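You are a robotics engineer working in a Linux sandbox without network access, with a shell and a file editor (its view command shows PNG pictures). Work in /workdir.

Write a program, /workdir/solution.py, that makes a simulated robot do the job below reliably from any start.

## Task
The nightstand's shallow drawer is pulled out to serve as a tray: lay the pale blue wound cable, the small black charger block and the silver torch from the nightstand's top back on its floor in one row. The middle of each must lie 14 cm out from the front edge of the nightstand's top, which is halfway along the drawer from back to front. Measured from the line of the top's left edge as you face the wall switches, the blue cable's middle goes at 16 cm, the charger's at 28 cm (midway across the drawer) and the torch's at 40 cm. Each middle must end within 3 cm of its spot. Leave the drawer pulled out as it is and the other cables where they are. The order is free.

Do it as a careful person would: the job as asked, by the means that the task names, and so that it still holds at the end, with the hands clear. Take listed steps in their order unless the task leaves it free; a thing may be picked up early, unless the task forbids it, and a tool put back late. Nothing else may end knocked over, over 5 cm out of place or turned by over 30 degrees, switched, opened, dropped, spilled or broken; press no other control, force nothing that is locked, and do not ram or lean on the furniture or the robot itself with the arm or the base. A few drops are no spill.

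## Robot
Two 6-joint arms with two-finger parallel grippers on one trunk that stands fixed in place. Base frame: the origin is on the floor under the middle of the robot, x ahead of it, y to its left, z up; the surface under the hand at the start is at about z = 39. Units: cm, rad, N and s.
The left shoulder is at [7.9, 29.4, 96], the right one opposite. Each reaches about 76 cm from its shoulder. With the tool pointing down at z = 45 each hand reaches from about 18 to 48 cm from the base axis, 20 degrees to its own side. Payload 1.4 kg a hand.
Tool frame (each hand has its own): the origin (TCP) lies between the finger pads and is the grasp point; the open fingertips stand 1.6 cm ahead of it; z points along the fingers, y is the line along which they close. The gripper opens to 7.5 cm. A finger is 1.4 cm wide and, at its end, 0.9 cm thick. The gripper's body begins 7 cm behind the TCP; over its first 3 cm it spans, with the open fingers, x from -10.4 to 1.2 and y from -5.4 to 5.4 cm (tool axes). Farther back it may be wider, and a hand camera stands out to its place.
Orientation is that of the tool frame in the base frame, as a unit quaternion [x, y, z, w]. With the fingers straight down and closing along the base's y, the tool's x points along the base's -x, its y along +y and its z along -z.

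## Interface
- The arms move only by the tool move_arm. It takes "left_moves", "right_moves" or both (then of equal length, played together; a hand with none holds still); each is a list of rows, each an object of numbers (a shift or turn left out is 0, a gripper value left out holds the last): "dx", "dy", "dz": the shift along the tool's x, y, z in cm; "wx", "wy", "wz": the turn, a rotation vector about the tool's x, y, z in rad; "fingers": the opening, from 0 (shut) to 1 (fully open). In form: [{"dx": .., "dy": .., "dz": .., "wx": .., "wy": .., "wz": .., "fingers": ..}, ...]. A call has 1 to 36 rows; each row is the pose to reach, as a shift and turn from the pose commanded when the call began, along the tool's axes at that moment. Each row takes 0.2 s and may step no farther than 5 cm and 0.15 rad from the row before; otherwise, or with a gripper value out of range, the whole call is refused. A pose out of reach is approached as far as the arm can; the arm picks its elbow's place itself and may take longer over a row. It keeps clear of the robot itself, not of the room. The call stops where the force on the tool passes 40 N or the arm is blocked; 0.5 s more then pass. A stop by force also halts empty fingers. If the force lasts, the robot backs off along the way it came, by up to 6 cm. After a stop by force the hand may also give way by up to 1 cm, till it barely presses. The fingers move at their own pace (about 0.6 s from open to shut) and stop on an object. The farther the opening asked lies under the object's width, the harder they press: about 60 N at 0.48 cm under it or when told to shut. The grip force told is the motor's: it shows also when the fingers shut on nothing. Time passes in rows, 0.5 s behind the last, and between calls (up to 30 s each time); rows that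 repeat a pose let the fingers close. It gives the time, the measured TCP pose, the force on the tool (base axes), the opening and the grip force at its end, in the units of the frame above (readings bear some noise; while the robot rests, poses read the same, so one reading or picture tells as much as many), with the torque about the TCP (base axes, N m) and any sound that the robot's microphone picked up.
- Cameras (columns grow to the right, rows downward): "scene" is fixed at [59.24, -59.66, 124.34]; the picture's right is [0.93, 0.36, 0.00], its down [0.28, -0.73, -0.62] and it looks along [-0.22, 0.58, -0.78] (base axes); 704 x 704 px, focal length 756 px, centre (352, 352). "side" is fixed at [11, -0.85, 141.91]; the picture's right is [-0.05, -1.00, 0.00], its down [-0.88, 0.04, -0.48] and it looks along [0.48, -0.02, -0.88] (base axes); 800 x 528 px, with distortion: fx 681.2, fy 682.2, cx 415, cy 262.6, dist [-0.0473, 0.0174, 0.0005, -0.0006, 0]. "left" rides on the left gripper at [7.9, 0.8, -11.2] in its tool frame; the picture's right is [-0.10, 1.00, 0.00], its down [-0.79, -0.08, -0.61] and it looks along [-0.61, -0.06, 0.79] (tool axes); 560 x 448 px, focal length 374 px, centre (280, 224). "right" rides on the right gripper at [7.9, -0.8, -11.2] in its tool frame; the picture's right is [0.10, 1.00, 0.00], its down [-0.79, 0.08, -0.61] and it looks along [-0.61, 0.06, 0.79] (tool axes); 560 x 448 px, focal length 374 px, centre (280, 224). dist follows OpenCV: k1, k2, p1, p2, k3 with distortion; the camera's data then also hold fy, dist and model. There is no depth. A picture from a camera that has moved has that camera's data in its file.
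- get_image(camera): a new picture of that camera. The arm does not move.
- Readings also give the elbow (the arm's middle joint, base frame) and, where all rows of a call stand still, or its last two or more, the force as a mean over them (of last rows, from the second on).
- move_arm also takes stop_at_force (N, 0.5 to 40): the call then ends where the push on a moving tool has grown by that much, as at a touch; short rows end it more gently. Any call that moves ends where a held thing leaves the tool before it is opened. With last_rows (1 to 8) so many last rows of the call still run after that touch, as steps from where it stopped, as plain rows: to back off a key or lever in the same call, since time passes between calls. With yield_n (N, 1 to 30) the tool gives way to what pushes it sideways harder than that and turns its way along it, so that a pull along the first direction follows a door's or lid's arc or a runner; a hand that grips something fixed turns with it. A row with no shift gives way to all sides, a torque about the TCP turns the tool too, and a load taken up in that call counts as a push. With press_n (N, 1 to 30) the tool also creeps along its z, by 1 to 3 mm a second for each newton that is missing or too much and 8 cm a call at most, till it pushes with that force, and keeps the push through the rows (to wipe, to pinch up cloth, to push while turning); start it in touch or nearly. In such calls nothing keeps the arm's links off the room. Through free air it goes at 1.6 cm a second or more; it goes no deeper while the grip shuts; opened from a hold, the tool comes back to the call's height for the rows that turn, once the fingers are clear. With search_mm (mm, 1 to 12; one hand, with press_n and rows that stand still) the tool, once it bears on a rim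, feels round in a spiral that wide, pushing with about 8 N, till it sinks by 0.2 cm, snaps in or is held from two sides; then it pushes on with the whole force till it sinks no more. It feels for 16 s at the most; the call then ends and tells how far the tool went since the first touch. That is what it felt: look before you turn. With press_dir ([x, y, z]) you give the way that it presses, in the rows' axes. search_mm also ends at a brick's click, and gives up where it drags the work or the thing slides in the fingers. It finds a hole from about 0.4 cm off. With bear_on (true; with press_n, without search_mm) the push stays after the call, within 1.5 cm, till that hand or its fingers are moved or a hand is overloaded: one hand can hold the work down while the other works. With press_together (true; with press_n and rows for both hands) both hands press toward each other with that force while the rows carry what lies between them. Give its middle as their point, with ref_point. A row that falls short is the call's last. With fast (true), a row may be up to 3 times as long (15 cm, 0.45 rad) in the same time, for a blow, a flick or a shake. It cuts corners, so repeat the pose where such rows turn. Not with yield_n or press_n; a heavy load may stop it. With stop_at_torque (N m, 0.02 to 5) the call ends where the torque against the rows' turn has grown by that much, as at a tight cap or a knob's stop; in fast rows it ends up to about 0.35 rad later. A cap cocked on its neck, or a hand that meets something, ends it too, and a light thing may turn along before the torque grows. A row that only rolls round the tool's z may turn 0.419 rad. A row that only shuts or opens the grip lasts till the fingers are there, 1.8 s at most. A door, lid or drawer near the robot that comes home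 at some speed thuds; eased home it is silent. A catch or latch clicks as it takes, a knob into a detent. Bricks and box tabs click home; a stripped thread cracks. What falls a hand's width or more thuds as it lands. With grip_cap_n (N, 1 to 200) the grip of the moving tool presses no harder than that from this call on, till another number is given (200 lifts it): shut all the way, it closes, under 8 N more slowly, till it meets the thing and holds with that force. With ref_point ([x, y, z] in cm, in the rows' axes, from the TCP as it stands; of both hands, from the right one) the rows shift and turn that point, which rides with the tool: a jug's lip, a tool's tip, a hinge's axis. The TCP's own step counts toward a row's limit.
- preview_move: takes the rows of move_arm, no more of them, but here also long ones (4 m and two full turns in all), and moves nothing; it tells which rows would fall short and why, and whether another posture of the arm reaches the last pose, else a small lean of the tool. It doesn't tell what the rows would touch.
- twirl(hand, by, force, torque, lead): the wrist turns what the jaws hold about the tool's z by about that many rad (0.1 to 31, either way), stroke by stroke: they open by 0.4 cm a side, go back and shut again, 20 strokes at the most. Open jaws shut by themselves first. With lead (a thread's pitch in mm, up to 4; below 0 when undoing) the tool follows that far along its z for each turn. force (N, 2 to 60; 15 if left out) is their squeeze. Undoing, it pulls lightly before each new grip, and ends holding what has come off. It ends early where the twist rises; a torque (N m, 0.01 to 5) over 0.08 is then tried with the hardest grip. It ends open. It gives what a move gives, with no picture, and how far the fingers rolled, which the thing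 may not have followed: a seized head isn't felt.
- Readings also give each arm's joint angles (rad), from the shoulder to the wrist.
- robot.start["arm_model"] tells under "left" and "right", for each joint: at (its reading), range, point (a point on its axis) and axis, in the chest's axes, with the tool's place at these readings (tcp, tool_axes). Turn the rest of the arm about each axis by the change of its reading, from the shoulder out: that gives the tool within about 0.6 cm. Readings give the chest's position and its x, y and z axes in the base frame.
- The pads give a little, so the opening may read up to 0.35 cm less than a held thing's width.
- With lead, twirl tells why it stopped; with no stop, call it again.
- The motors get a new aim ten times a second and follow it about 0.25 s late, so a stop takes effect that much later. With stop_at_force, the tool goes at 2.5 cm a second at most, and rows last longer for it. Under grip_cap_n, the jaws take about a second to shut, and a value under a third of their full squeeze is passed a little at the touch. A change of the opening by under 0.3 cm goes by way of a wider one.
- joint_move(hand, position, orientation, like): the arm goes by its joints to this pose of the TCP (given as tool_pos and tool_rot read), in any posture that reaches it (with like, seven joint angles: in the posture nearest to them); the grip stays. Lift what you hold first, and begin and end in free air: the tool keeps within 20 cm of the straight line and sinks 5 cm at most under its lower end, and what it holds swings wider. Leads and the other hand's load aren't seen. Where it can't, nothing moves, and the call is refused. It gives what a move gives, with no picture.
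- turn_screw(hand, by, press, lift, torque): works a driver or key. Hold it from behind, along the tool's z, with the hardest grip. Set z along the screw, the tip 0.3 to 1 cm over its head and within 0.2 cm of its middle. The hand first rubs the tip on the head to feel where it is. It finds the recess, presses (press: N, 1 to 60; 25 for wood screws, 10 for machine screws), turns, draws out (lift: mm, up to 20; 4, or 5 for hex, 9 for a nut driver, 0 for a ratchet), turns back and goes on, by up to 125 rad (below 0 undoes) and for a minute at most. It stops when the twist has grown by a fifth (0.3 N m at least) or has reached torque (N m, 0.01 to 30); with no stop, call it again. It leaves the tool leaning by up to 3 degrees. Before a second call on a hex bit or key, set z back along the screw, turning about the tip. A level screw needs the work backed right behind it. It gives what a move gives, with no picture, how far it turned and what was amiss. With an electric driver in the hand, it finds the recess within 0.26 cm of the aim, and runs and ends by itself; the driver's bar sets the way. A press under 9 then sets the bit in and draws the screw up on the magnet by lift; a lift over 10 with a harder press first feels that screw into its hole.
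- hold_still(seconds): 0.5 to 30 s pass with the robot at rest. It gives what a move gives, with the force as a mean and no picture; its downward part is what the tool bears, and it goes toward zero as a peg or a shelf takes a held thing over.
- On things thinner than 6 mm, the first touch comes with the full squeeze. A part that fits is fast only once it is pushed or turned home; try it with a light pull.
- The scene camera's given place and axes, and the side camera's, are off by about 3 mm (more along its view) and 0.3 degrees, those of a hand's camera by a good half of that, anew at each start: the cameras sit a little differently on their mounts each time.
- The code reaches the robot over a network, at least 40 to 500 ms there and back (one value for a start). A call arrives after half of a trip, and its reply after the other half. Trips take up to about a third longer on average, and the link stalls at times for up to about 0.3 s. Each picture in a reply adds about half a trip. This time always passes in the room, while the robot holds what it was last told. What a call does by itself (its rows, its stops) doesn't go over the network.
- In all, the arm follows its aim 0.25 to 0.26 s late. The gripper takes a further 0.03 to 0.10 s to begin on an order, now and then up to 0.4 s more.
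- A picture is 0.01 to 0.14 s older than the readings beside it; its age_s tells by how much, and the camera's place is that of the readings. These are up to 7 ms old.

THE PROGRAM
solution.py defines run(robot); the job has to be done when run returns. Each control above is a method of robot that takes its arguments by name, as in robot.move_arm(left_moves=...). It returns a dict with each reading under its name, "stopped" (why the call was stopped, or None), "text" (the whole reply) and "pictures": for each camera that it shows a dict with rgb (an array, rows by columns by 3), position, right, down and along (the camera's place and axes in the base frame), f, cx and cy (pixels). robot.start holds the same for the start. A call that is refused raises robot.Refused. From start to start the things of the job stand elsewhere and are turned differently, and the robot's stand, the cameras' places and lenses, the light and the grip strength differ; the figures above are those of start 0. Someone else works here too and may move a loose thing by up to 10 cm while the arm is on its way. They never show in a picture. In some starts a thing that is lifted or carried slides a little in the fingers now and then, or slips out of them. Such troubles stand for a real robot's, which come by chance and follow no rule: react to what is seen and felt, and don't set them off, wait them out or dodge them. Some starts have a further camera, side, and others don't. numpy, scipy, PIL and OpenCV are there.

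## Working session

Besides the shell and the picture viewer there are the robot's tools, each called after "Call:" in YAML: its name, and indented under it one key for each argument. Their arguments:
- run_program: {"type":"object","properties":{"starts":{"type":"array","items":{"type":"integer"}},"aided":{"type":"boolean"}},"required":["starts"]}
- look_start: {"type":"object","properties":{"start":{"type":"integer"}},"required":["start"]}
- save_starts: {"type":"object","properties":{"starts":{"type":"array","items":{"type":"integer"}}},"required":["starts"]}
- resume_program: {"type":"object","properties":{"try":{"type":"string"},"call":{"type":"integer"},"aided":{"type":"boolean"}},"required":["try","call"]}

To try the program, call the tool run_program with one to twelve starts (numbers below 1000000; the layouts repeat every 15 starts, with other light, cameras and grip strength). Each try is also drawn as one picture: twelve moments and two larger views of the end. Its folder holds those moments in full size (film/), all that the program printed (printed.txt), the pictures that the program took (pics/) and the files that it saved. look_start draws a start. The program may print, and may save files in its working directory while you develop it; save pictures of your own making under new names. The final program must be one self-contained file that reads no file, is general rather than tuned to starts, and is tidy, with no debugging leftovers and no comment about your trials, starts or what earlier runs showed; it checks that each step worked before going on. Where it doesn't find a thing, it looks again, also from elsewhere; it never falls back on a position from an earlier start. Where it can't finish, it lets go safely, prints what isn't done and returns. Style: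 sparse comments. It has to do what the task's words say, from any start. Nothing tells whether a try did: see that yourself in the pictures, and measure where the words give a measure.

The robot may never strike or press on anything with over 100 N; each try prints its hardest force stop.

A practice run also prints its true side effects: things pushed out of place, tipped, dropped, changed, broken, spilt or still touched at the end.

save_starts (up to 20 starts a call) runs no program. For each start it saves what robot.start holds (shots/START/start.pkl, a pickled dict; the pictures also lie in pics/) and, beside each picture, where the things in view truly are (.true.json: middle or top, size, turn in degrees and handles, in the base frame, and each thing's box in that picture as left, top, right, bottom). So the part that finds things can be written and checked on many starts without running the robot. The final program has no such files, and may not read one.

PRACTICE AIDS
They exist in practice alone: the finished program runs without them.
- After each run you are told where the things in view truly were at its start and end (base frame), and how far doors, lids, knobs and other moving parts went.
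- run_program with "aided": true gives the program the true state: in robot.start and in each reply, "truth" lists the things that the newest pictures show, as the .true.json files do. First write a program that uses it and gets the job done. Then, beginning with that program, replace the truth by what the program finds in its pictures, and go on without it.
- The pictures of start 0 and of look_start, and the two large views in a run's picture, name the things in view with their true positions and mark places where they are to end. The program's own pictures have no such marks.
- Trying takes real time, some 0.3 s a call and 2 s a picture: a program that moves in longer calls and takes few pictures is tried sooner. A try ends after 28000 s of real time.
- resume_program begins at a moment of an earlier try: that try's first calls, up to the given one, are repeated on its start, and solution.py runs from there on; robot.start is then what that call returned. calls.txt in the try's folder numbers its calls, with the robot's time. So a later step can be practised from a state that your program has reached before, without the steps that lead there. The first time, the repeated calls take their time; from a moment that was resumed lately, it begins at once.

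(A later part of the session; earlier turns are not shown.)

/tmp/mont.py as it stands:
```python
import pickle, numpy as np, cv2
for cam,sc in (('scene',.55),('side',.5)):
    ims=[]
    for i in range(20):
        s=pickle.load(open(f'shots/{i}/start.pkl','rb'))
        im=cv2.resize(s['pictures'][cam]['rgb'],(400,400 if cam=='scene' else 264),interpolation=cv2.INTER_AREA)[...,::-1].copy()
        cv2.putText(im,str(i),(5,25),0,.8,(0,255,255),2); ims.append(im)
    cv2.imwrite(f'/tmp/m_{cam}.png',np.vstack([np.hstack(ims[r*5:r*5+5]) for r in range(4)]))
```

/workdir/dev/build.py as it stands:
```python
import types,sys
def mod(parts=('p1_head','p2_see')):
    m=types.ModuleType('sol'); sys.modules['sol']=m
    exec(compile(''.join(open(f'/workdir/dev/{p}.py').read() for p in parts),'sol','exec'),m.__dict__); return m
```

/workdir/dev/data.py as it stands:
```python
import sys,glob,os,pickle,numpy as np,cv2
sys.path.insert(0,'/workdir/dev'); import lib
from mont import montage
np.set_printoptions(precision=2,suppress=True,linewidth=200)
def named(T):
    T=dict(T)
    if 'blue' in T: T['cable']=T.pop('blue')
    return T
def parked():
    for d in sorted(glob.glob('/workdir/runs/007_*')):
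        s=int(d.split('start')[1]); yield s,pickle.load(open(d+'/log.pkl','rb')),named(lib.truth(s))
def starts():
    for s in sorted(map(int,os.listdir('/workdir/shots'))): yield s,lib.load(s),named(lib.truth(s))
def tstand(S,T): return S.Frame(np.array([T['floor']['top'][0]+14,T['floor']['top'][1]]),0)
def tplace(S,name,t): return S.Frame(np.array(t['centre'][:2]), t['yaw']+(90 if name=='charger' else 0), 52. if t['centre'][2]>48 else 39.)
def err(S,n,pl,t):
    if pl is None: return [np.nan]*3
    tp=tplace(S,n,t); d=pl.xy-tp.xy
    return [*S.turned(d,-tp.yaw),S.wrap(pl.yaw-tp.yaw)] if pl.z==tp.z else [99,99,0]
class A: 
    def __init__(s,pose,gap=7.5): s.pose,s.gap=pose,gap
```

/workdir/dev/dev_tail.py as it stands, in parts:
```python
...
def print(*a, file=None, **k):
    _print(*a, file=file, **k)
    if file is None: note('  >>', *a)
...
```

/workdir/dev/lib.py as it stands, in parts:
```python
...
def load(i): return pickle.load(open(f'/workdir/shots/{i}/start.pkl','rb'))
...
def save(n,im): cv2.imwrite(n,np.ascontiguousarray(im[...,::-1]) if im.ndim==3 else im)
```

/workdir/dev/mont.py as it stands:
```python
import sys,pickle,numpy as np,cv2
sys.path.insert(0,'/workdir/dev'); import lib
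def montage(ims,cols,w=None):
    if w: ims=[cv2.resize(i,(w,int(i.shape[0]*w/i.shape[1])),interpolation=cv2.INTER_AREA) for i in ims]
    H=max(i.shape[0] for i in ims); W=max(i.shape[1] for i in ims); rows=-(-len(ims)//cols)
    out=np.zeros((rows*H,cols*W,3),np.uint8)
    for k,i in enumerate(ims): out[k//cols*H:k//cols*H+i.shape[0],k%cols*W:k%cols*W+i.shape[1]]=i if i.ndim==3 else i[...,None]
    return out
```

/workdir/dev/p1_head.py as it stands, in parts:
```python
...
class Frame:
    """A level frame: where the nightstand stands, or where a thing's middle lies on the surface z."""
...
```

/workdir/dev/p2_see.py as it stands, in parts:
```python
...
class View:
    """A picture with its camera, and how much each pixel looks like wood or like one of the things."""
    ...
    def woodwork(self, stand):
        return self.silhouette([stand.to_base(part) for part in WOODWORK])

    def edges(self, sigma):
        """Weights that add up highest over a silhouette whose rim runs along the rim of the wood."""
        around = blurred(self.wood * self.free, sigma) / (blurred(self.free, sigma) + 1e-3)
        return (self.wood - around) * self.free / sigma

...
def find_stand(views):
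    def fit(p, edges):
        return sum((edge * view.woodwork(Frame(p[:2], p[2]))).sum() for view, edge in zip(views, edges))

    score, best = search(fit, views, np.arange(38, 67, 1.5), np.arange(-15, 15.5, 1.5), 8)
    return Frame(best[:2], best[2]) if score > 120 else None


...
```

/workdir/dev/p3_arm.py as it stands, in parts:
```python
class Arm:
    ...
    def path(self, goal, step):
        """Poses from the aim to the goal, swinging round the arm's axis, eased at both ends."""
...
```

```bash
cd /workdir/dev; cat p2_see.py
```

```text
WOODWORK = [block(*TOP, 20.0, TOP_Z), block(*PANEL, 37.8, PANEL_Z), block(*LEFT_SIDE, 38.0, SIDE_Z),
            block(*RIGHT_SIDE, 38.0, SIDE_Z), block(*FLOOR, 38.0, FLOOR_Z), block(43.0, 45.0, *TOP[2:], 20.0, 124.0)]
DRAWER_MOUTH = np.array([(x, y, z) for x, z in ((FLOOR[0], PANEL_Z), (FLOOR[1], SIDE_Z)) for y in FLOOR[2:]])
FINGER = np.vstack([block(-0.8, 0.8, -0.15, 0.95, 0.0, 1.8), block(-10.4, 1.3, -0.15, 2.3, -7.0, -5.0)])
PALM = block(-10.4, 1.6, -5.6, 5.6, -10.0, -6.6)
PRONGS = np.array([[(x, y, 1.15) for x in (1.8, 2.1, 2.4, 2.7) for y in (-0.7, -0.55, 0.55, 0.7)]])


def ramp(values, low, high):
    return np.clip((values - low) / (high - low), 0, 1)


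def blurred(image, sigma):
    return cv2.GaussianBlur(image, (0, 0), sigma)


def grown(mask, radius):
    size = 2 * round(radius) + 1
    return cv2.dilate(mask.astype(np.uint8), cv2.getStructuringElement(cv2.MORPH_ELLIPSE, (size, size)))


def filled(outlines, shape):
    mask = np.zeros(shape, np.uint8)
    for outline in outlines:
        cv2.fillConvexPoly(mask, np.rint(outline * 16).astype(np.int32), 1, cv2.LINE_8, 4)
    return mask


def climb(score, start, steps):
    """The highest score near start, and the parameters that give it."""
    simplex = start + np.vstack([np.zeros(len(start)), np.diag(steps)])
    best = optimize.minimize(lambda p: -score(p), start, method="Nelder-Mead",
                             options=dict(initial_simplex=simplex, xatol=0.05, fatol=np.inf, maxfev=200))
    return -best.fun, best.x


def highest(results):
    return max(results, key=lambda result: result[0])


def peaks(scores, count, spacing):
    found = np.argwhere(scores == ndimage.maximum_filter(scores, spacing))
    return found[np.argsort(-scores[tuple(found.T)])[:count]]


def surface(stand, height):
    """The map's cells as points at that height over the top and the drawer's floor."""
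    return stand.to_base(np.dstack([MAP, np.where(ON_TOP, TOP_Z, FLOOR_Z) + height]))


class View:
    """A picture with its camera, and how much each pixel looks like wood or like one of the things."""

    def __init__(self, picture, arm=None):
        self.position = np.array(picture["position"], float)
        self.axes = np.array([picture[key] for key in ("right", "down", "along")], float)
        self.focal = np.array([picture["f"], picture.get("fy", picture["f"])])
        self.centre = np.array([picture["cx"], picture["cy"]]) - 0.5
        self.distortion = picture.get("dist", [0.0] * 5)
        red, green, blue = cv2.split(np.log(blurred(picture["rgb"].astype(np.float32), 0.7) + 6))
        plain = red - green <= max(0.25, np.percentile(red - green, 10))
        self.wood = ramp(red - green - np.median((red - green)[plain]), 0.17, 0.35)
        tint = blue - red - np.median((blue - red)[plain])
        bluish = ramp(tint, 0.09, 0.2)
        light = green - np.median(red[self.wood >= self.wood.max()])
        self.looks = {"cable": (1 - self.wood) * bluish,
                      "torch": (1 - self.wood) * (1 - bluish) * ramp(light, -0.25, 0.15),
                      "charger": (1 - self.wood) * (1 - bluish) * ramp(light - 2 * tint, 0.3, 0.0)}
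        self.free = np.ones_like(self.wood)
        self.pivot, self.play, self.slack = self.position, 0.4, 0.25
        if arm:
            finger = FINGER + (0, arm.gap / 2, 0)
            parts = [rotation(arm.pose).apply(part) + arm.pose[:3] for part in (finger, finger * (1, -1, 1), PALM)]
            self.free -= self.silhouette(parts)
            self.pivot, self.play, self.slack = arm.pose[:3], 3.0, 0.75
        self.shows = {TOP_Z: self.free, FLOOR_Z: self.free}

    def project(self, points):
        p = (points - self.position) @ self.axes.T
        depth = np.maximum(p[..., 2], 0.5)
        x, y = p[..., 0] / depth, p[..., 1] / depth
        k1, k2, p1, p2, k3 = self.distortion
        r = np.minimum(x * x + y * y, 1.2)
        gain = 1 + r * (k1 + r * (k2 + r * k3))
        bent = [x * gain + 2 * p1 * x * y + p2 * (r + 2 * x * x), y * gain + p1 * (r + 2 * y * y) + 2 * p2 * x * y]
        return np.clip(np.stack(bent, -1) * self.focal + self.centre, -30000, 30000).astype(np.float32)

    def scale(self, point):
        return self.focal[0] / max((point - self.position) @ self.axes[2], 8.0)

    def sample(self, image, points, corner=(0, 0)):
        return cv2.remap(image, self.project(points) - np.float32(corner), None, cv2.INTER_LINEAR)

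    def outlines(self, parts):
        return [cv2.convexHull(self.project(part))[:, 0] for part in parts]

    def silhouette(self, parts):
        return filled(self.outlines(parts), self.wood.shape)

    def woodwork(self, stand):
        return self.silhouette([stand.to_base(part) for part in WOODWORK])

    def edges(self, sigma):
        """Weights that add up highest over a silhouette whose rim runs along the rim of the wood."""
        around = blurred(self.wood * self.free, sigma) / (blurred(self.free, sigma) + 1e-3)
        return (self.wood - around) * self.free / sigma

    def align(self, stand, marks=None):
        """Turns the camera within its play till it sees the nightstand, and the marks on it, where they are."""
        position, axes = self.position, self.axes

        def fit(angles, edges):
            turn = Rotation.from_rotvec(angles @ axes, degrees=True)
            self.position, self.axes = self.pivot + turn.apply(position - self.pivot), turn.apply(axes)
            score = (edges[0] * self.woodwork(stand)).sum() - 4 * (angles @ angles) / self.play**2
            if marks is not None and len(marks):
                score -= self.sample(edges[0], marks[None]).sum() * (CELL * self.scale(marks.mean(0))) ** 2
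            return score

        grid = np.linspace(-2, 2, 9) * self.play
        _, best = search(fit, [self], grid, grid, 3 + 2 * self.play)
        fit(best, [self.wood])
        top = self.silhouette([stand.to_base(WOODWORK[0])])
        mouth = self.silhouette([stand.to_base(DRAWER_MOUTH)])
        lid = self.silhouette([stand.to_base(block(*TOP, TOP_Z, TOP_Z))])
        self.shows = {TOP_Z: self.free * (top | self.woodwork(stand)), FLOOR_Z: self.free * (mouth > lid)}
        return self

    def mapped(self, image, stand, height):
        """The image laid onto the map, with zero where the surface is out of sight."""
        points = surface(stand, height)
        on_top, on_floor = (self.sample(image * self.shows[z], points) for z in (TOP_Z, FLOOR_Z))
        return on_top * within(MAP, TOP) + on_floor * within(MAP, FLOOR)

    def match(self, name, place, level, close_up=False):
        """Up to 1 where the thing's silhouette is filled with its colour and the rim round it is not."""
        outlines = self.outlines([place.to_base(part) for part in SHAPES[name]])
        rim = max(round(0.8 * self.scale(place.to_base([0, 0, 1]))), 2)
        corners = np.vstack(outlines)
        low = np.maximum(corners.min(0).astype(int) - rim, 0)
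        high = np.minimum(corners.max(0).astype(int) + rim + 2, self.wood.shape[::-1])
        if (high <= low).any():
            return 0.0
        window = np.s_[low[1]:high[1], low[0]:high[0]]
        shown, look = self.shows[level][window], self.looks[name][window]
        body = filled([outline - low for outline in outlines], shown.shape)
        inside, around = body * shown, (cv2.blur(body * 255, (2 * rim + 1,) * 2) * (1 - body)) * shown
        whole = max(body.sum(), 1 if close_up else 0.7 * sum(map(cv2.contourArea, outlines)))
        contrast = (inside * look).sum() / (inside.sum() + 1) - (around * look).sum() / (around.sum() + 1)
        if name == "charger":
            contrast += 0.1 * self.sample(1 - self.wood[window], place.to_base(PRONGS), low).mean()
        return max(contrast, 0.0) * min(1.3 * inside.sum() / whole, 1.0)


def search(fit, views, xs, ys, sigma):
    """The three parameters at which fit(parameters, edges of the views) is highest: first on a grid, then finely."""
    coarse, fine = ([view.edges(s) for view in views] for s in (sigma, 3))
    scores = np.array([[fit(np.array([x, y, 0.0]), coarse) for y in ys] for x in xs])
    steps = np.full(3, xs[1] - xs[0])
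    results = []
    for i, j in peaks(scores, 3, 3):
        _, rough = climb(lambda p: fit(p, coarse), np.array([xs[i], ys[j], 0.0]), steps)
        results.append(climb(lambda p: fit(p, fine), rough, steps / 3))
    return highest(results)


def find_stand(views):
    def fit(p, edges):
        return sum((edge * view.woodwork(Frame(p[:2], p[2]))).sum() for view, edge in zip(views, edges))

    score, best = search(fit, views, np.arange(38, 67, 1.5), np.arange(-15, 15.5, 1.5), 8)
    return Frame(best[:2], best[2]) if score > 120 else None


def candidates(view, stand, name):
    """The likeliest places of the thing, by its footprint against the view laid onto the map."""
    look = view.mapped(view.looks[name], stand, 1.3)
    yaws, scores = np.arange(0, 180, 15), []
    for yaw in yaws:
        parts = [turned(part[:, :2], yaw)[:, ::-1].astype(np.float32) / CELL + 42 for part in SHAPES[name]]
        body = filled([cv2.convexHull(part)[:, 0] for part in parts], (85, 85))
        rim = grown(body, 5) - grown(body, 2)
        scores.append(cv2.filter2D(look, -1, body / body.sum() - rim / rim.sum(), borderType=cv2.BORDER_CONSTANT))
    best, which = np.max(scores, 0), np.argmax(scores, 0)
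    return [Frame(stand.to_base(MAP[i, j]), stand.yaw + yaws[which[i, j]], TOP_Z if ON_TOP[i, j] else FLOOR_Z)
            for i, j in peaks(best, 2, 25) if best[i, j] > 0.2]


def half_turns(name, place, step):
    """The place, and the same turned on the spot by that step again and again."""
    pivot = np.vstack(SHAPES[name])[:, :2].mean(0)
    return [Frame(place.to_base(pivot) - turned(pivot, place.yaw + turn), place.yaw + turn, place.z)
            for turn in range(0, 360, step)]


def find_thing(views, stand, name, least_match, likely_yaw=None):
    """Where the thing lies, or None if no view shows it well enough."""
    def matches(p, level):
        return [view.match(name, Frame(p[:2], 10 * p[2], level), level) for view in views]

    guesses = [guess for view in views for guess in candidates(view, stand, name)]
    results = [(*climb(lambda p: sum(matches(p, start.z)), np.r_[start.xy, start.yaw / 10], [0.6, 0.6, 1.0]), start.z)
               for guess in guesses for start in half_turns(name, guess, 90 if name == "charger" else 180)]
    if not results:
        return None
    if likely_yaw is not None:
        results = [(score + 0.03 * len(views) * (abs(wrap(10 * p[2] - likely_yaw)) < 45), p, level)
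                   for score, p, level in results]
    _, p, level = highest(results)
    return Frame(p[:2], wrap(10 * p[2]), level) if max(matches(p, level)) > least_match else None


def sight(view, name, place):
    """Where a hand's camera sees the thing that is expected at the place, or None if it is not near there."""
    def shifted(p):
        return Frame(place.xy + p[:2], place.yaw + 10 * p[2], place.z + p[3])

    def score(p):
        doubt = (p[:2] @ p[:2]) / 1.5**2 + (p[2] / 2) ** 2 + (p[3] / 0.7) ** 2
        return view.match(name, shifted(p), place.z, close_up=True) - 0.012 * doubt

    grid = [np.array([x, y, 0, 0]) for x in np.arange(-3, 3.1, 1.5) for y in np.arange(-3, 3.1, 1.5)]
    value, best = climb(score, max(grid, key=score), [0.6, 0.6, 0.8, 0.4])
    return shifted(best) if value > 0.4 else None


def clutter(views, stand, name=None, place=None):
    """The map's cells that no view shows to be bare wood, leaving out the thing named."""
    taken = np.zeros(ON_TOP.shape, bool)
    for height in (0.3, 1.4):
        layer = within(MAP, TOP, 0.8) | within(MAP, FLOOR, 0.8)
        ground = layer.copy()
        for view in views:
            bare = view.wood
            if name:
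                own = view.silhouette([place.to_base(part) for part in SHAPES[name]])
                bare = np.maximum(bare, grown(own, (0.8 + view.slack) * view.scale(place.to_base([0, 0, 1]))))
            layer &= grown(ground & (view.mapped(bare, stand, height) < 0.5), view.slack / CELL) > 0
        taken |= layer
    return taken


def landmarks(views, stand):
    """Points on the small loose things that the views show."""
    taken = clutter(views, stand)
    wide = grown(grown(~taken, 3.0 / CELL) == 0, 4.0 / CELL) > 0
    inner = within(MAP, TOP, 3.0) | within(MAP, FLOOR, 3.0)
    return surface(stand, 0.9)[taken & inner & ~wide]
```

```bash
cd /workdir/dev; cat p3_arm.py
```

```text
class Arm:
    """One arm. Its aim is the pose last commanded, its pose the one read."""

    def __init__(self, robot, hand):
        self.robot, self.hand = robot, hand
        self.note(robot.start)
        self.aim = self.pose.copy()
        self.parked = False

    def note(self, reply):
        turn = Rotation.from_quat(reply[f"{self.hand}_tool_rot"]) * FINGERS_DOWN.inv()
        self.pose = np.r_[reply[f"{self.hand}_tool_pos"], turn.as_euler("ZYX", degrees=True) * (1, -1, 1)]
        self.gap = reply[f"{self.hand}_finger_gap"]
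        self.joints = reply[f"{self.hand}_joint angles"]

    def command(self, control, **arguments):
        """Gives the robot a call for this arm; false if it was refused or stopped."""
        try:
            reply = control(**arguments)
        except self.robot.Refused as refusal:
            print(f"A move of the {self.hand} arm was refused: {refusal}")
            return False
        self.note(reply)
        if reply["stopped"]:
            print(f"The {self.hand} arm was stopped: {reply['stopped']}")
            self.aim = self.pose.copy()
        return not reply["stopped"]

    def path(self, goal, step):
        """Poses from the aim to the goal, swinging round the arm's axis, eased at both ends."""
        ends = []
        for pose in (self.aim, goal):
            x, y = pose[:2] - ARM_AXIS[self.hand]
            ends.append(np.r_[np.hypot(x, y), np.degrees(np.arctan2(y, x)), pose[2], twist(self.hand, pose), pose[4:]])
        for count in itertools.count(2):
            t = np.linspace(0, 1, count + 1)
            t -= 0.6 * np.sin(2 * np.pi * t) / (2 * np.pi)
            poses = ends[0] + np.outer(t, ends[1] - ends[0])
            poses[:, 3] += poses[:, 1]
            poses[:, :2] = ARM_AXIS[self.hand] + turned(poses[:, :1] * (1, 0), poses[:, 1])
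            turns = (rotation(poses[:-1]).inv() * rotation(poses[1:])).magnitude()
            if np.linalg.norm(np.diff(poses[:, :3], axis=0), axis=1).max() <= step and turns.max() <= 0.11:
                return poses[1:]

    def follow(self, poses, gaps):
        """Sends the poses as rows; false if the robot stopped on the way."""
        self.parked = False
        for first in range(0, len(poses), 22):
            part = poses[first:first + 22]
            back = rotation(self.aim).inv()
            steps = np.c_[back.apply(part[:, :3] - self.aim[:3]), (back * rotation(part)).as_rotvec()]
            rows = [dict(zip(("dx", "dy", "dz", "wx", "wy", "wz"), step.tolist())) for step in steps]
            for row, gap in zip(rows, gaps[first:]):
                row["fingers"] = float(np.clip(gap / FULL_GAP, 0, 1))
            if not self.command(self.robot.move_arm, **{f"{self.hand}_moves": rows}):
                return False
            self.aim = part[-1].copy()
        return True

    def move(self, goal, step=4.5, gap=None):
        poses = self.path(goal, step)
        return self.follow(poses, [] if gap is None else [gap] * len(poses))

    def touch_down(self, goal):
        """Comes down on the goal in small steps till the hand stops sinking, and eases off.

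        Gives the height of the touch over the goal, or None if the arm was stopped.
        """
        height, sinking = self.pose[2] - goal[2], False
        while height > -1.3 and self.joints[1] < SHOULDER_STOP:
            step = 0.7 if height > 2.2 else 0.33
            target = raised(self.aim, -step)
            if height > 2.0:
                target[:2] += np.clip(0.7 * (goal[:2] - self.pose[:2]), -0.7, 0.7)
            if not self.move(target, 0.5):
                return None
            sunk = height - (self.pose[2] - goal[2])
            height -= max(sunk, 0)
            if sunk < 0.4 * step and (sinking and height < 1.3 or self.pose[2] - self.aim[2] > TOUCH_LAG):
                break
            sinking = sinking or sunk > 0.6 * step
        self.rise(goal[2] + height + 0.1)
        return height

    def set_gap(self, gap, lift):
        shares = np.minimum(np.arange(1, 9) / 6, 1)
        poses = np.array([raised(self.aim, lift * share) for share in shares])
        return self.follow(poses, self.gap + (gap - self.gap) * shares)

    def shut(self):
        """Keeps the fingertips near the ground as they close; true if they have taken a proper hold."""
        self.set_gap(0, tip_depth(self.aim, THINNEST_GRIP) - tip_depth(self.aim, self.gap) - 0.3)
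        return THINNEST_GRIP < self.gap < THICKEST_GRIP

    def let_go(self, gap):
        """Takes the fingertips off the ground as they open."""
        self.set_gap(gap, 0.8)

    @property
    def holding(self):
        return self.gap > 0.5

    def rise(self, z, step=3.0):
        return self.aim[2] >= z or self.move(raised(self.aim, z - self.aim[2]), step)

    def lift(self, z):
        """Lifts the load till it reads that height, a little at first; false if it gives way in the fingers."""
        gap = self.gap
        for height in (min(self.aim[2] + 3.5, z + 1), z + 1):
            if not self.rise(height, 1.5) or abs(self.gap - gap) > 0.3:
                return False
        return self.pose[2] > z - 0.3 or self.rise(self.aim[2] + z - self.pose[2], 1.5)

    def set_down(self, goal):
        """Takes the load over the goal at its present height and lowers it till it rests."""
        height = self.aim[2] - goal[2]
        return (self.move(raised(goal, height), 1.0 if height < CLOSE else 2.5)
                and self.move(raised(goal, min(height, CLOSE + 1)), 2.0) and self.touch_down(goal) is not None)

    def station(self, bearing):
        bearing *= 1 if self.hand == "left" else -1
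        return np.r_[ARM_AXIS[self.hand] + turned([32.0, 0.0], bearing), STATION_Z, bearing, 0.0, 0.0]

    def swing(self, bearing):
        """Goes by the joints, which also makes the aim known again after a stop."""
        goal = self.station(bearing)
        arrived = self.command(self.robot.joint_move, hand=self.hand, position=goal[:3].tolist(),
                               orientation=rotation(goal).as_quat().tolist(), like=list(self.joints))
        if arrived:
            self.aim = goal
        self.parked = arrived and bearing != 0
        return arrived

    def park(self):
        """Swings the open hand out of the fixed cameras' sight."""
        if not self.parked:
            self.rise(self.aim[2] + 3 if self.aim[2] < TRAVEL_Z else 0, 1.5)
            self.rise(TRAVEL_Z)
            self.move(self.station(0), gap=FULL_GAP)
            self.swing(100)

    def go_over(self, pose):
        if not (self.swing(0) if self.parked else self.rise(TRAVEL_Z)):
            return False
        high = raised(pose, max(TRAVEL_Z - pose[2], 1.0))
        return self.move(high, gap=FULL_GAP) and self.move(pose, 3.0)
```

```bash
cd /workdir/dev; cat p4_job.py; cat dev_tail.py; cat mk.sh
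```

```text
class Job:
    def __init__(self, robot):
        self.robot = robot
        self.arms = {hand: Arm(robot, hand) for hand in HANDS}
        self.cameras = [camera for camera in ("scene", "side") if camera in robot.start["pictures"]]
        self.stand = None
        self.views = []
        self.places = {}
        self.doubted = {}
        self.yaws = {}
        self.failed = {name: [] for name in FROM_LEFT}
        self.moves = dict.fromkeys(FROM_LEFT, 0)

    def view(self, camera):
        return View(self.robot.get_image(camera=camera)["pictures"][camera], self.arms.get(camera))

    def overviews(self, arm):
        """The drawer and the top, seen from above by the hand's camera."""
        arm.swing(0)
        y = 14.0 if arm.hand == "left" else -14.0
        views = [self.view(arm.hand) for tilt in (-10, 18) if arm.move(np.array([35.0, y, 87.0, 0, tilt, 0]))]
        arm.park()
        return views

    def survey(self, thorough):
        """Finds the nightstand and the things with the fixed cameras and, if thorough, with the hands' too."""
        for arm in self.arms.values():
            arm.park()
        fixed = [self.view(camera) for camera in self.cameras]
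        moving = [view for arm in self.arms.values() for view in self.overviews(arm)] if thorough else []
        self.stand = self.stand or find_stand(fixed) or find_stand(fixed + moving)
        self.places = {}
        if self.stand:
            self.views = [view.align(self.stand) for view in fixed]
            marks = landmarks(self.views, self.stand)
            self.views += [view.align(self.stand, marks) for view in moving]
            self.places = {name: find_thing(self.views, self.stand, name, 0.5 if thorough else 0.6, self.yaws.get(name))
                           for name in FROM_LEFT}

    def miss(self, name):
        """How far the thing lies from its spot, if it is seen on the drawer's floor."""
        place = self.places.get(name)
        return np.linalg.norm(place.xy - spot(self.stand, name)) if place and place.z == FLOOR_Z else np.inf

    def todo(self):
        return [name for name in FROM_LEFT if self.miss(name) > min(GOOD_ENOUGH + 0.2 * self.moves[name], SURELY_WITHIN)]

    def approach(self, name, place, grasp, leeway):
        """Brings the open hand round the thing by its camera; gives the pose that it came down on, or None."""
        arm, seen = self.arms[grasp.hand], place
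        point = place.from_base(grasp.pose[:2])
        trust = (0.5, 1.0) if name == "torch" else (1.0, 1.0)  # seen end on, the torch's length tells little
        if not arm.go_over(raised(grasp.pose, HOVER)):
            return None
        for height in (CLOSE + 1, CLOSE):
            seen = sight(self.view(arm.hand), name, Frame(seen.xy, seen.yaw, place.z))
            offset = seen and trust * (place.from_base(seen.to_base(point)) - point)
            if seen is None or np.linalg.norm(offset) > leeway or abs(wrap(seen.yaw - place.yaw)) > 25:
                print(f"The {name} does not lie as the survey showed.")
                return None
            pose = reachable(arm.hand, grasp.pose + np.r_[turned(offset, place.yaw), 0, 0, 0, 0])
            if not (arm.move(raised(pose, arm.aim[2] - pose[2]), 1.0, grasp.gap)
                    and arm.move(raised(pose, height), 1.0)):
                return None
        touch = arm.touch_down(pose)
        if touch is None or touch > 1.8:
            print(f"The hand met something above the {name}.")
            self.failed[name].append(grasp.pose)
            return None
        return pose

    def transfer(self, move):
        """Carries out the move; false if the thing was not taken up."""
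        name, grasp, release = move.name, move.grasp, move.release
        arm, place = self.arms[grasp.hand], self.places[name]
        # A large offset may mean that the thing was moved, so it is followed only after a second survey.
        confirmed = name in self.doubted and np.linalg.norm(self.doubted[name] - place.xy) < 1.0
        self.doubted[name] = place.xy
        pose = self.approach(name, place, grasp, 5.0 if confirmed else 2.8)
        if pose is None:
            self.failed[name] += [grasp.pose] * int(confirmed)
            return False
        # The arm's own error, as seen at the grasp, turns with it round its axis.
        swing = twist(arm.hand, pose) - pose[3] - twist(arm.hand, release) + release[3]
        shift = turned(pose[:2] - grasp.pose[:2], swing)
        release = reachable(arm.hand, release + np.r_[shift, 0, 0, pose[4] - grasp.pose[4], 0])
        near = place.z == FLOOR_Z and abs(wrap(release[3] - pose[3])) < 35 and np.linalg.norm((release - pose)[:2]) < 9
        z = arm.pose[2] if release[2] > TOP_Z else pose[2] + 5 if near else CARRY_Z
        del self.doubted[name]
        self.yaws.pop(name, None)
        taken = arm.shut() and arm.lift(z)
        if not taken:
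            print(f"The fingers got no firm hold of the {name}.")
            self.failed[name].append(grasp.pose)
            if arm.holding and arm.pose[2] > pose[2] + 1.5:
                arm.set_down(pose)
        elif arm.set_down(release):
            self.moves[name] += 1
            self.yaws[name] = move.final_yaw
        elif arm.holding:
            print(f"The way is blocked: the {name} goes back.")
            if not (arm.lift(z) and arm.set_down(pose)) and arm.holding:
                arm.touch_down(raised(arm.aim, FLOOR_Z - arm.aim[2]))
        arm.let_go(grasp.gap)
        return taken

    def next_move(self, names):
        """The torch goes first, as it needs room in the drawer; then whichever is easier to take."""
        moves = [plan(Room(self.stand, clutter(self.views, self.stand, name, place)), name, place,
                      self.failed[name])
                 for name, place in self.places.items() if place and name in names]
        first = "torch" if len(self.failed["torch"]) < 3 else None
        return min(filter(None, moves), key=lambda move: (move.name != first, move.cost), default=None)

    def work(self):
        failures = 0
        for _ in range(ROUNDS):
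            thorough = failures > 1 or len(self.cameras) < 2
            self.survey(thorough)
            todo = self.todo()
            if not todo:
                return
            move = self.next_move(["torch"] if "torch" in todo and not thorough else todo)
            if move:
                failures = 0 if self.transfer(move) else failures + 1
            else:
                failures += 2
            if failures > 7:
                break
        self.survey(True)


def run(robot):
    job = Job(robot)
    job.work()
    for name in FROM_LEFT:
        if not job.places.get(name):
            print(f"Not done: the {name} was not found.")
        elif job.miss(name) == np.inf:
            print(f"Not done: the {name} still lies on the top.")
        else:
            verdict = "Done" if job.miss(name) <= SURELY_WITHIN else "Not done"
            print(f"{verdict}: the {name} lies {job.miss(name):.1f} cm from its spot.")


import pickle, time
np.set_printoptions(precision=1, suppress=True, linewidth=200)
LOG, TR, ST = [], {}, dict(pics=0)
def truth_things(reply):
    out = {}
    for t in reply.get('truth', []):
        n = t['name']
        if n == 'wound cable': n = {7.4: 'cable', 9.6: 'white', 10.2: 'dark'}.get(max(t['size']), 'other')
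        if n == 'nightstand drawer': n = 'floor' if 'top' in t else 'drawer'
        out[n] = t
    return out
def tplace(name):
    t = TR.get(name)
    return t and Frame(np.array(t['centre'][:2]), t['yaw'] + (90 if name == 'charger' else 0), TOP_Z if t['centre'][2] > 48 else FLOOR_Z)
def note(*a):
    with open('trace.txt', 'a') as f: print(*a, file=f)
def _view(self, camera):
    r = self.robot.get_image(camera=camera); TR.update(truth_things(r))
    LOG.append(dict(cam=camera, pic=r['pictures'][camera], truth=dict(TR), poses={h: a.pose.copy() for h, a in self.arms.items()}, gaps={h: a.gap for h, a in self.arms.items()}))
    return View(r['pictures'][camera], self.arms.get(camera))
Job.view = _view
def wrapf(owner, name, after):
    f = getattr(owner, name) if not isinstance(owner, dict) else owner[name]
    def g(*a, **k):
        r = f(*a, **k); after(r, *a, **k); return r
    if isinstance(owner, dict): owner[name] = g
    else: setattr(owner, name, g)
def a_survey(r, self, thorough):
    out = []
    for n in FROM_LEFT:
        p, t = self.places.get(n), tplace(n)
        out.append(f"{n[:5]} " + ("None" if p is None else f"{p.xy}{p.yaw:.0f} m{self.miss(n):.1f}" + (f" e{np.linalg.norm(p.xy - t.xy):.1f}/{wrap(p.yaw - t.yaw):.0f}" if t else "")))
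    note(f"#{len(LOG)} survey{'T' if thorough else ''}", *out)
wrapf(Job, 'survey', a_survey)
wrapf(globals(), 'plan', lambda r, room, name, place, failed: note('  plan', name, r and (r.grasp.hand[0], r.grasp.pose, round(r.grasp.gap, 1), r.release[:4], round(r.cost))))
def a_sight(r, view, name, place):
    t = tplace(name); LOG[-1].update(name=name, expect=(place.xy, place.yaw, place.z), seen=r and (r.xy, r.yaw, r.z))
    hd = LOG[-1]['poses'][LOG[-1]['cam']][3]
    note(f'  #{len(LOG)} sight', r and (turned(r.xy - place.xy, -hd), round(wrap(r.yaw - place.yaw)), round(r.z - place.z, 1)), 'vs truth', r and t and (turned(r.xy - t.xy, -hd), round(wrap(r.yaw - t.yaw))))
wrapf(globals(), 'sight', a_sight)
wrapf(Arm, 'touch_down', lambda r, self, goal: note('  touch', r and round(r, 2), (self.pose - goal)))
wrapf(Arm, 'set_gap', lambda r, self, gap, lift=0: note('  gap', self.gap, self.pose - self.aim))
def a_follow(r, self, poses, gaps):
    if self.gap < 4.6 and not len(gaps) and len(poses) > 3: note('   carry', round(self.gap, 2), 'z', round(self.pose[2]))
wrapf(Arm, 'follow', a_follow)
_print = print
def print(*a, file=None, **k):
    _print(*a, file=file, **k)
    if file is None: note('  >>', *a)
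_run = run
def run(robot):
    robot.start['pictures'] = dict.fromkeys(['scene'] if NO_SIDE else ['scene', 'side'])
    try: _run(robot)
    finally: pickle.dump(LOG, open('log.pkl', 'wb'))
#!/bin/bash
# mk.sh [dev|noside]
cd /workdir/dev
cat p1_head.py p2_see.py p3_arm.py p4_job.py > ../solution.py
if [ -n "$1" ]; then cat dev_tail.py >> ../solution.py; echo "NO_SIDE = $([ $1 = noside ] && echo True || echo False)" >> ../solution.py; fi
python -m py_compile ../solution.py
```

```bash
cd /workdir/runs; ls; ls 019_start35; ls 019_start35/pics | head -20; cat 019_start35/printed.txt | head -30; cat /workdir/dev/show.py; cat /workdir/dev/lib.py
```

```text
002_start0
003_start0
003_start14
003_start3
004_start14
004_start3
004_start6
007_start1001
007_start1004
007_start1005
007_start1006
007_start1008
007_start1010
007_start1012
007_start1013
007_start1015
007_start1017
007_start1018
007_start731004
008_start14
008_start3
008_start6
009_start14
010_start7
010_start9
011_start0
011_start1
011_start2
011_start29
011_start4
011_start5
012_start0
013_start0
013_start14
013_start4
014_start14
015_start21
015_start24
015_start25
015_start26
015_start27
015_start44
016_start22
016_start23
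016_start28
016_start42
016_start44
016_start59
017_start29
018_start29
019_start30
019_start32
019_start35
019_start36
019_start57
019_start74
calls.txt
film
film.png
log.pkl
pics
printed.txt
solution.py
trace.txt
000_left.json
000_left.png
000_right.json
000_right.png
000_scene.json
000_scene.png
000_side.json
000_side.png
006_scene.json
006_scene.png
009_left.json
009_left.png
012_left.json
012_left.png
018_right.json
018_right.png
020_right.json
020_right.png
028_right.json
028_right.png
The torch does not lie as the survey showed.
The hand met something above the torch.
The charger does not lie as the survey showed.
The charger does not lie as the survey showed.
The charger does not lie as the survey showed.
The cable does not lie as the survey showed.
The charger does not lie as the survey showed.
The charger does not lie as the survey showed.
The charger does not lie as the survey showed.
The charger does not lie as the survey showed.
The fingers got no firm hold of the cable.
The left arm was stopped: stopped in row 2 (left hand): the held thing left the tool; the commanded pose is now the measured one
Not done: the torch still lies on the top.
Not done: the cable still lies on the top.
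Not done: the charger still lies on the top.
from data import *
import build; S=build.mod()
run=sys.argv[1]; L=pickle.load(open(f'/workdir/runs/{run}/log.pkl','rb')); ims=[]
for k in map(int,sys.argv[2:]):
    e=L[k-1]; im=lib.gam(e['pic']['rgb'],.7).copy(); v=S.View(e['pic'])
    if e.get('seen'):
        pl=S.Frame(*e['seen']); cs,_=cv2.findContours(v.silhouette([pl.to_base(p) for p in S.SHAPES[e['name']]]),cv2.RETR_LIST,cv2.CHAIN_APPROX_NONE); cv2.drawContours(im,cs,-1,(0,255,0),1)
    cv2.putText(im,str(k),(5,20),0,.7,(255,255,0),2); ims.append(im)
lib.save('/tmp/a.png',montage(ims,min(len(ims),3),560))
import pickle, json, glob, numpy as np, cv2
def load(i): return pickle.load(open(f'/workdir/shots/{i}/start.pkl','rb'))
def truth(i):
    seen={}
    for f in glob.glob(f'/workdir/shots/{i}/pics/*.true.json'):
        for t in json.load(open(f))['things']:
            n=t['name']
            if n=='wound cable': n={7.4:'blue',9.6:'white',10.2:'dark'}[t['size'][0]]
            if n=='nightstand drawer': n='floor' if 'top' in t else 'drawer'
            seen[n]=t
    return seen
def project(p,P):
    P=np.asarray(P,float)-p['position']
    z=P@p['along']; x=P@p['right']/z; y=P@p['down']/z
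    if 'dist' in p:
        k1,k2,p1,p2,k3=p['dist']; r=x*x+y*y; g=1+r*(k1+r*(k2+r*k3))
        x,y=x*g+2*p1*x*y+p2*(r+2*x*x), y*g+p1*(r+2*y*y)+2*p2*x*y
    return np.stack([p['f']*x+p['cx'],p.get('fy',p['f'])*y+p['cy']],-1)
def rect(p,z,x0,x1,y0,y1,s=10):
    xs=x1-(np.arange(int((x1-x0)*s))+.5)/s; ys=y1-(np.arange(int((y1-y0)*s))+.5)/s
    X,Y=np.meshgrid(xs,ys,indexing='ij')
    uv=project(p,np.stack([X,Y,np.full_like(X,z)],-1)).astype(np.float32)-.5
    return cv2.remap(p['rgb'],uv[...,0],uv[...,1],cv2.INTER_CUBIC)
def gam(im,g=.6): return (255*(im/255.)**g).astype(np.uint8)
def save(n,im): cv2.imwrite(n,np.ascontiguousarray(im[...,::-1]) if im.ndim==3 else im)
```

View /workdir/runs/019_start35/film.png

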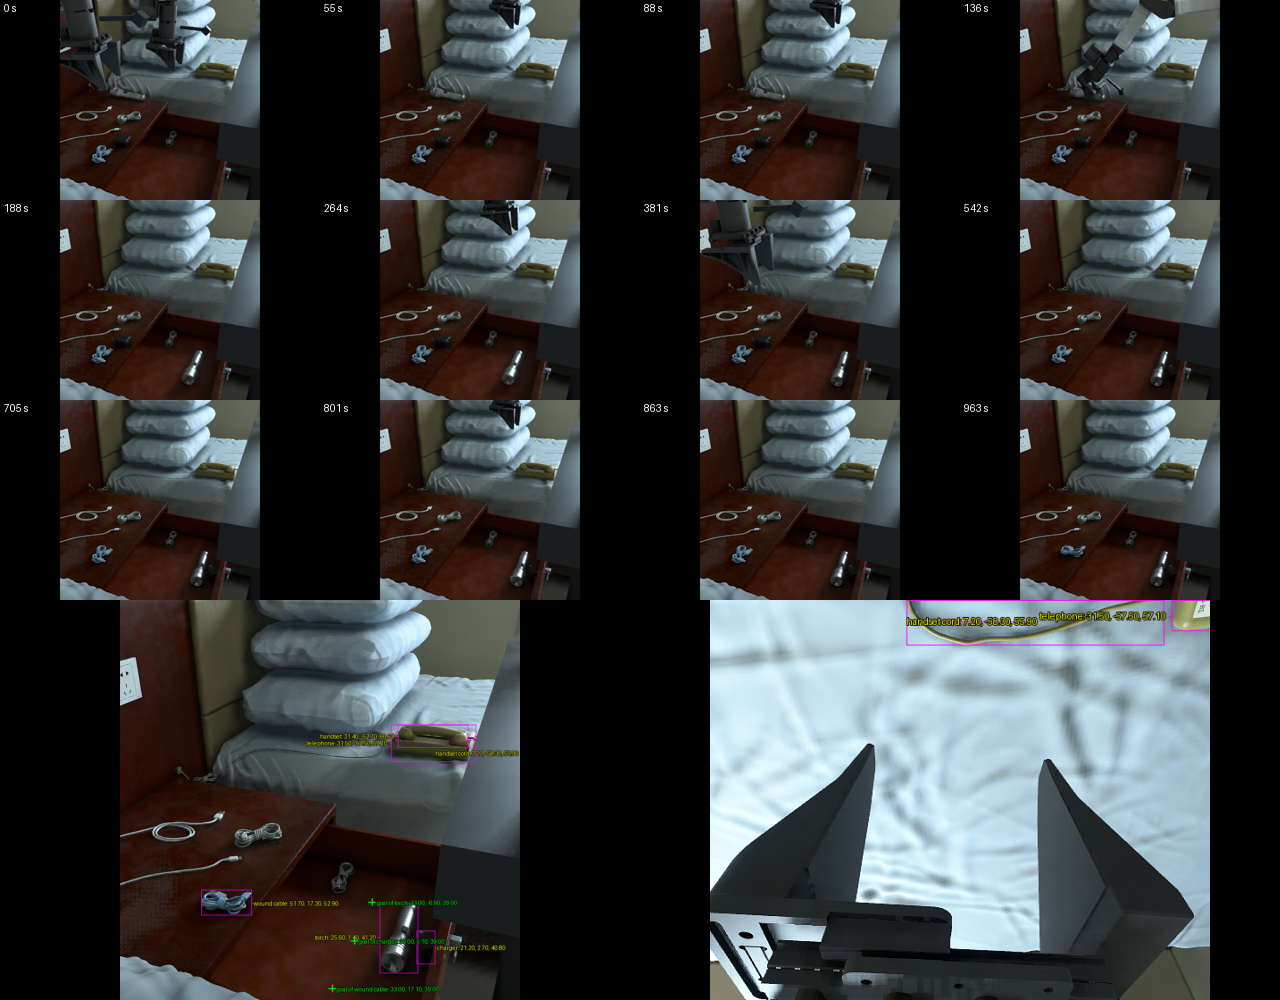

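```bash
cd /workdir/dev; cat data.py build.py t_stand.py; cat > /tmp/t35.py <<'E'
import sys; sys.path.insert(0,'/workdir/dev')
from data import *
import build; S=build.mod()
L=pickle.load(open('/workdir/runs/019_start35/log.pkl','rb'))
v=S.View(L[0]['pic']); st=S.find_stand([v]); print(st, L[0]['truth'].get('floor'), v.position, v.axes)
im=lib.gam(L[0]['pic']['rgb']).copy(); 
for s,c in ((st,(0,255,0)),(S.Frame(np.array([47.,5.]),0),(255,255,0))):
    cs,_=cv2.findContours(v.woodwork(s),cv2.RETR_LIST,cv2.CHAIN_APPROX_NONE); cv2.drawContours(im,cs,-1,c,1)
    print((v.edges(3)*v.woodwork(s)).sum(),(v.edges(8)*v.woodwork(s)).sum())
w=np.dstack([(v.wood*255).astype(np.uint8)]*3)
lib.save('/tmp/a.png',np.hstack([im,w]))
E
python /tmp/t35.py
```

```text
import sys,glob,os,pickle,numpy as np,cv2
sys.path.insert(0,'/workdir/dev'); import lib
from mont import montage
np.set_printoptions(precision=2,suppress=True,linewidth=200)
def named(T):
    T=dict(T)
    if 'blue' in T: T['cable']=T.pop('blue')
    return T
def parked():
    for d in sorted(glob.glob('/workdir/runs/007_*')):
        s=int(d.split('start')[1]); yield s,pickle.load(open(d+'/log.pkl','rb')),named(lib.truth(s))
def starts():
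    for s in sorted(map(int,os.listdir('/workdir/shots'))): yield s,lib.load(s),named(lib.truth(s))
def tstand(S,T): return S.Frame(np.array([T['floor']['top'][0]+14,T['floor']['top'][1]]),0)
def tplace(S,name,t): return S.Frame(np.array(t['centre'][:2]), t['yaw']+(90 if name=='charger' else 0), 52. if t['centre'][2]>48 else 39.)
def err(S,n,pl,t):
    if pl is None: return [np.nan]*3
    tp=tplace(S,n,t); d=pl.xy-tp.xy
    return [*S.turned(d,-tp.yaw),S.wrap(pl.yaw-tp.yaw)] if pl.z==tp.z else [99,99,0]
class A: 
    def __init__(s,pose,gap=7.5): s.pose,s.gap=pose,gap
import types,sys
def mod(parts=('p1_head','p2_see')):
    m=types.ModuleType('sol'); sys.modules['sol']=m
    exec(compile(''.join(open(f'/workdir/dev/{p}.py').read() for p in parts),'sol','exec'),m.__dict__); return m
from data import *
import build,time; S=build.mod(); R=[]
for s,St,T in starts():
    e=np.array([T['floor']['top'][0]+14,T['floor']['top'][1]])
    V=[S.View(St['pictures'][c]) for c in ('scene','side')]
    out=[]
    for vs in ([V[0]],[V[1]],V):
        st,fit=S.find_stand(vs); out.append([*(st.xy-e),st.yaw,fit])
    R.append(out)
    if np.abs(np.array(out)[:,:3]).max()>1.2: print(s,np.array(out).ravel())
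R=np.array(R); print(R.mean(0),R.std(0),R.min(0),R.max(0),sep='\n')
Frame(xy=array([34.14,  6.72]), yaw=np.float64(1.8636901422757066), z=0.0) {'name': 'nightstand drawer', 'top': [33.0, 5.1, 39.0], 'size': [47.1, 28.0], 'yaw': -90.0} [ 12.97  74.59 104.01] [[-0.93 -0.36  0.  ]
 [-0.16  0.42 -0.89]
 [ 0.32 -0.83 -0.45]]
219.69476 210.49281
64.31763 72.17609
```

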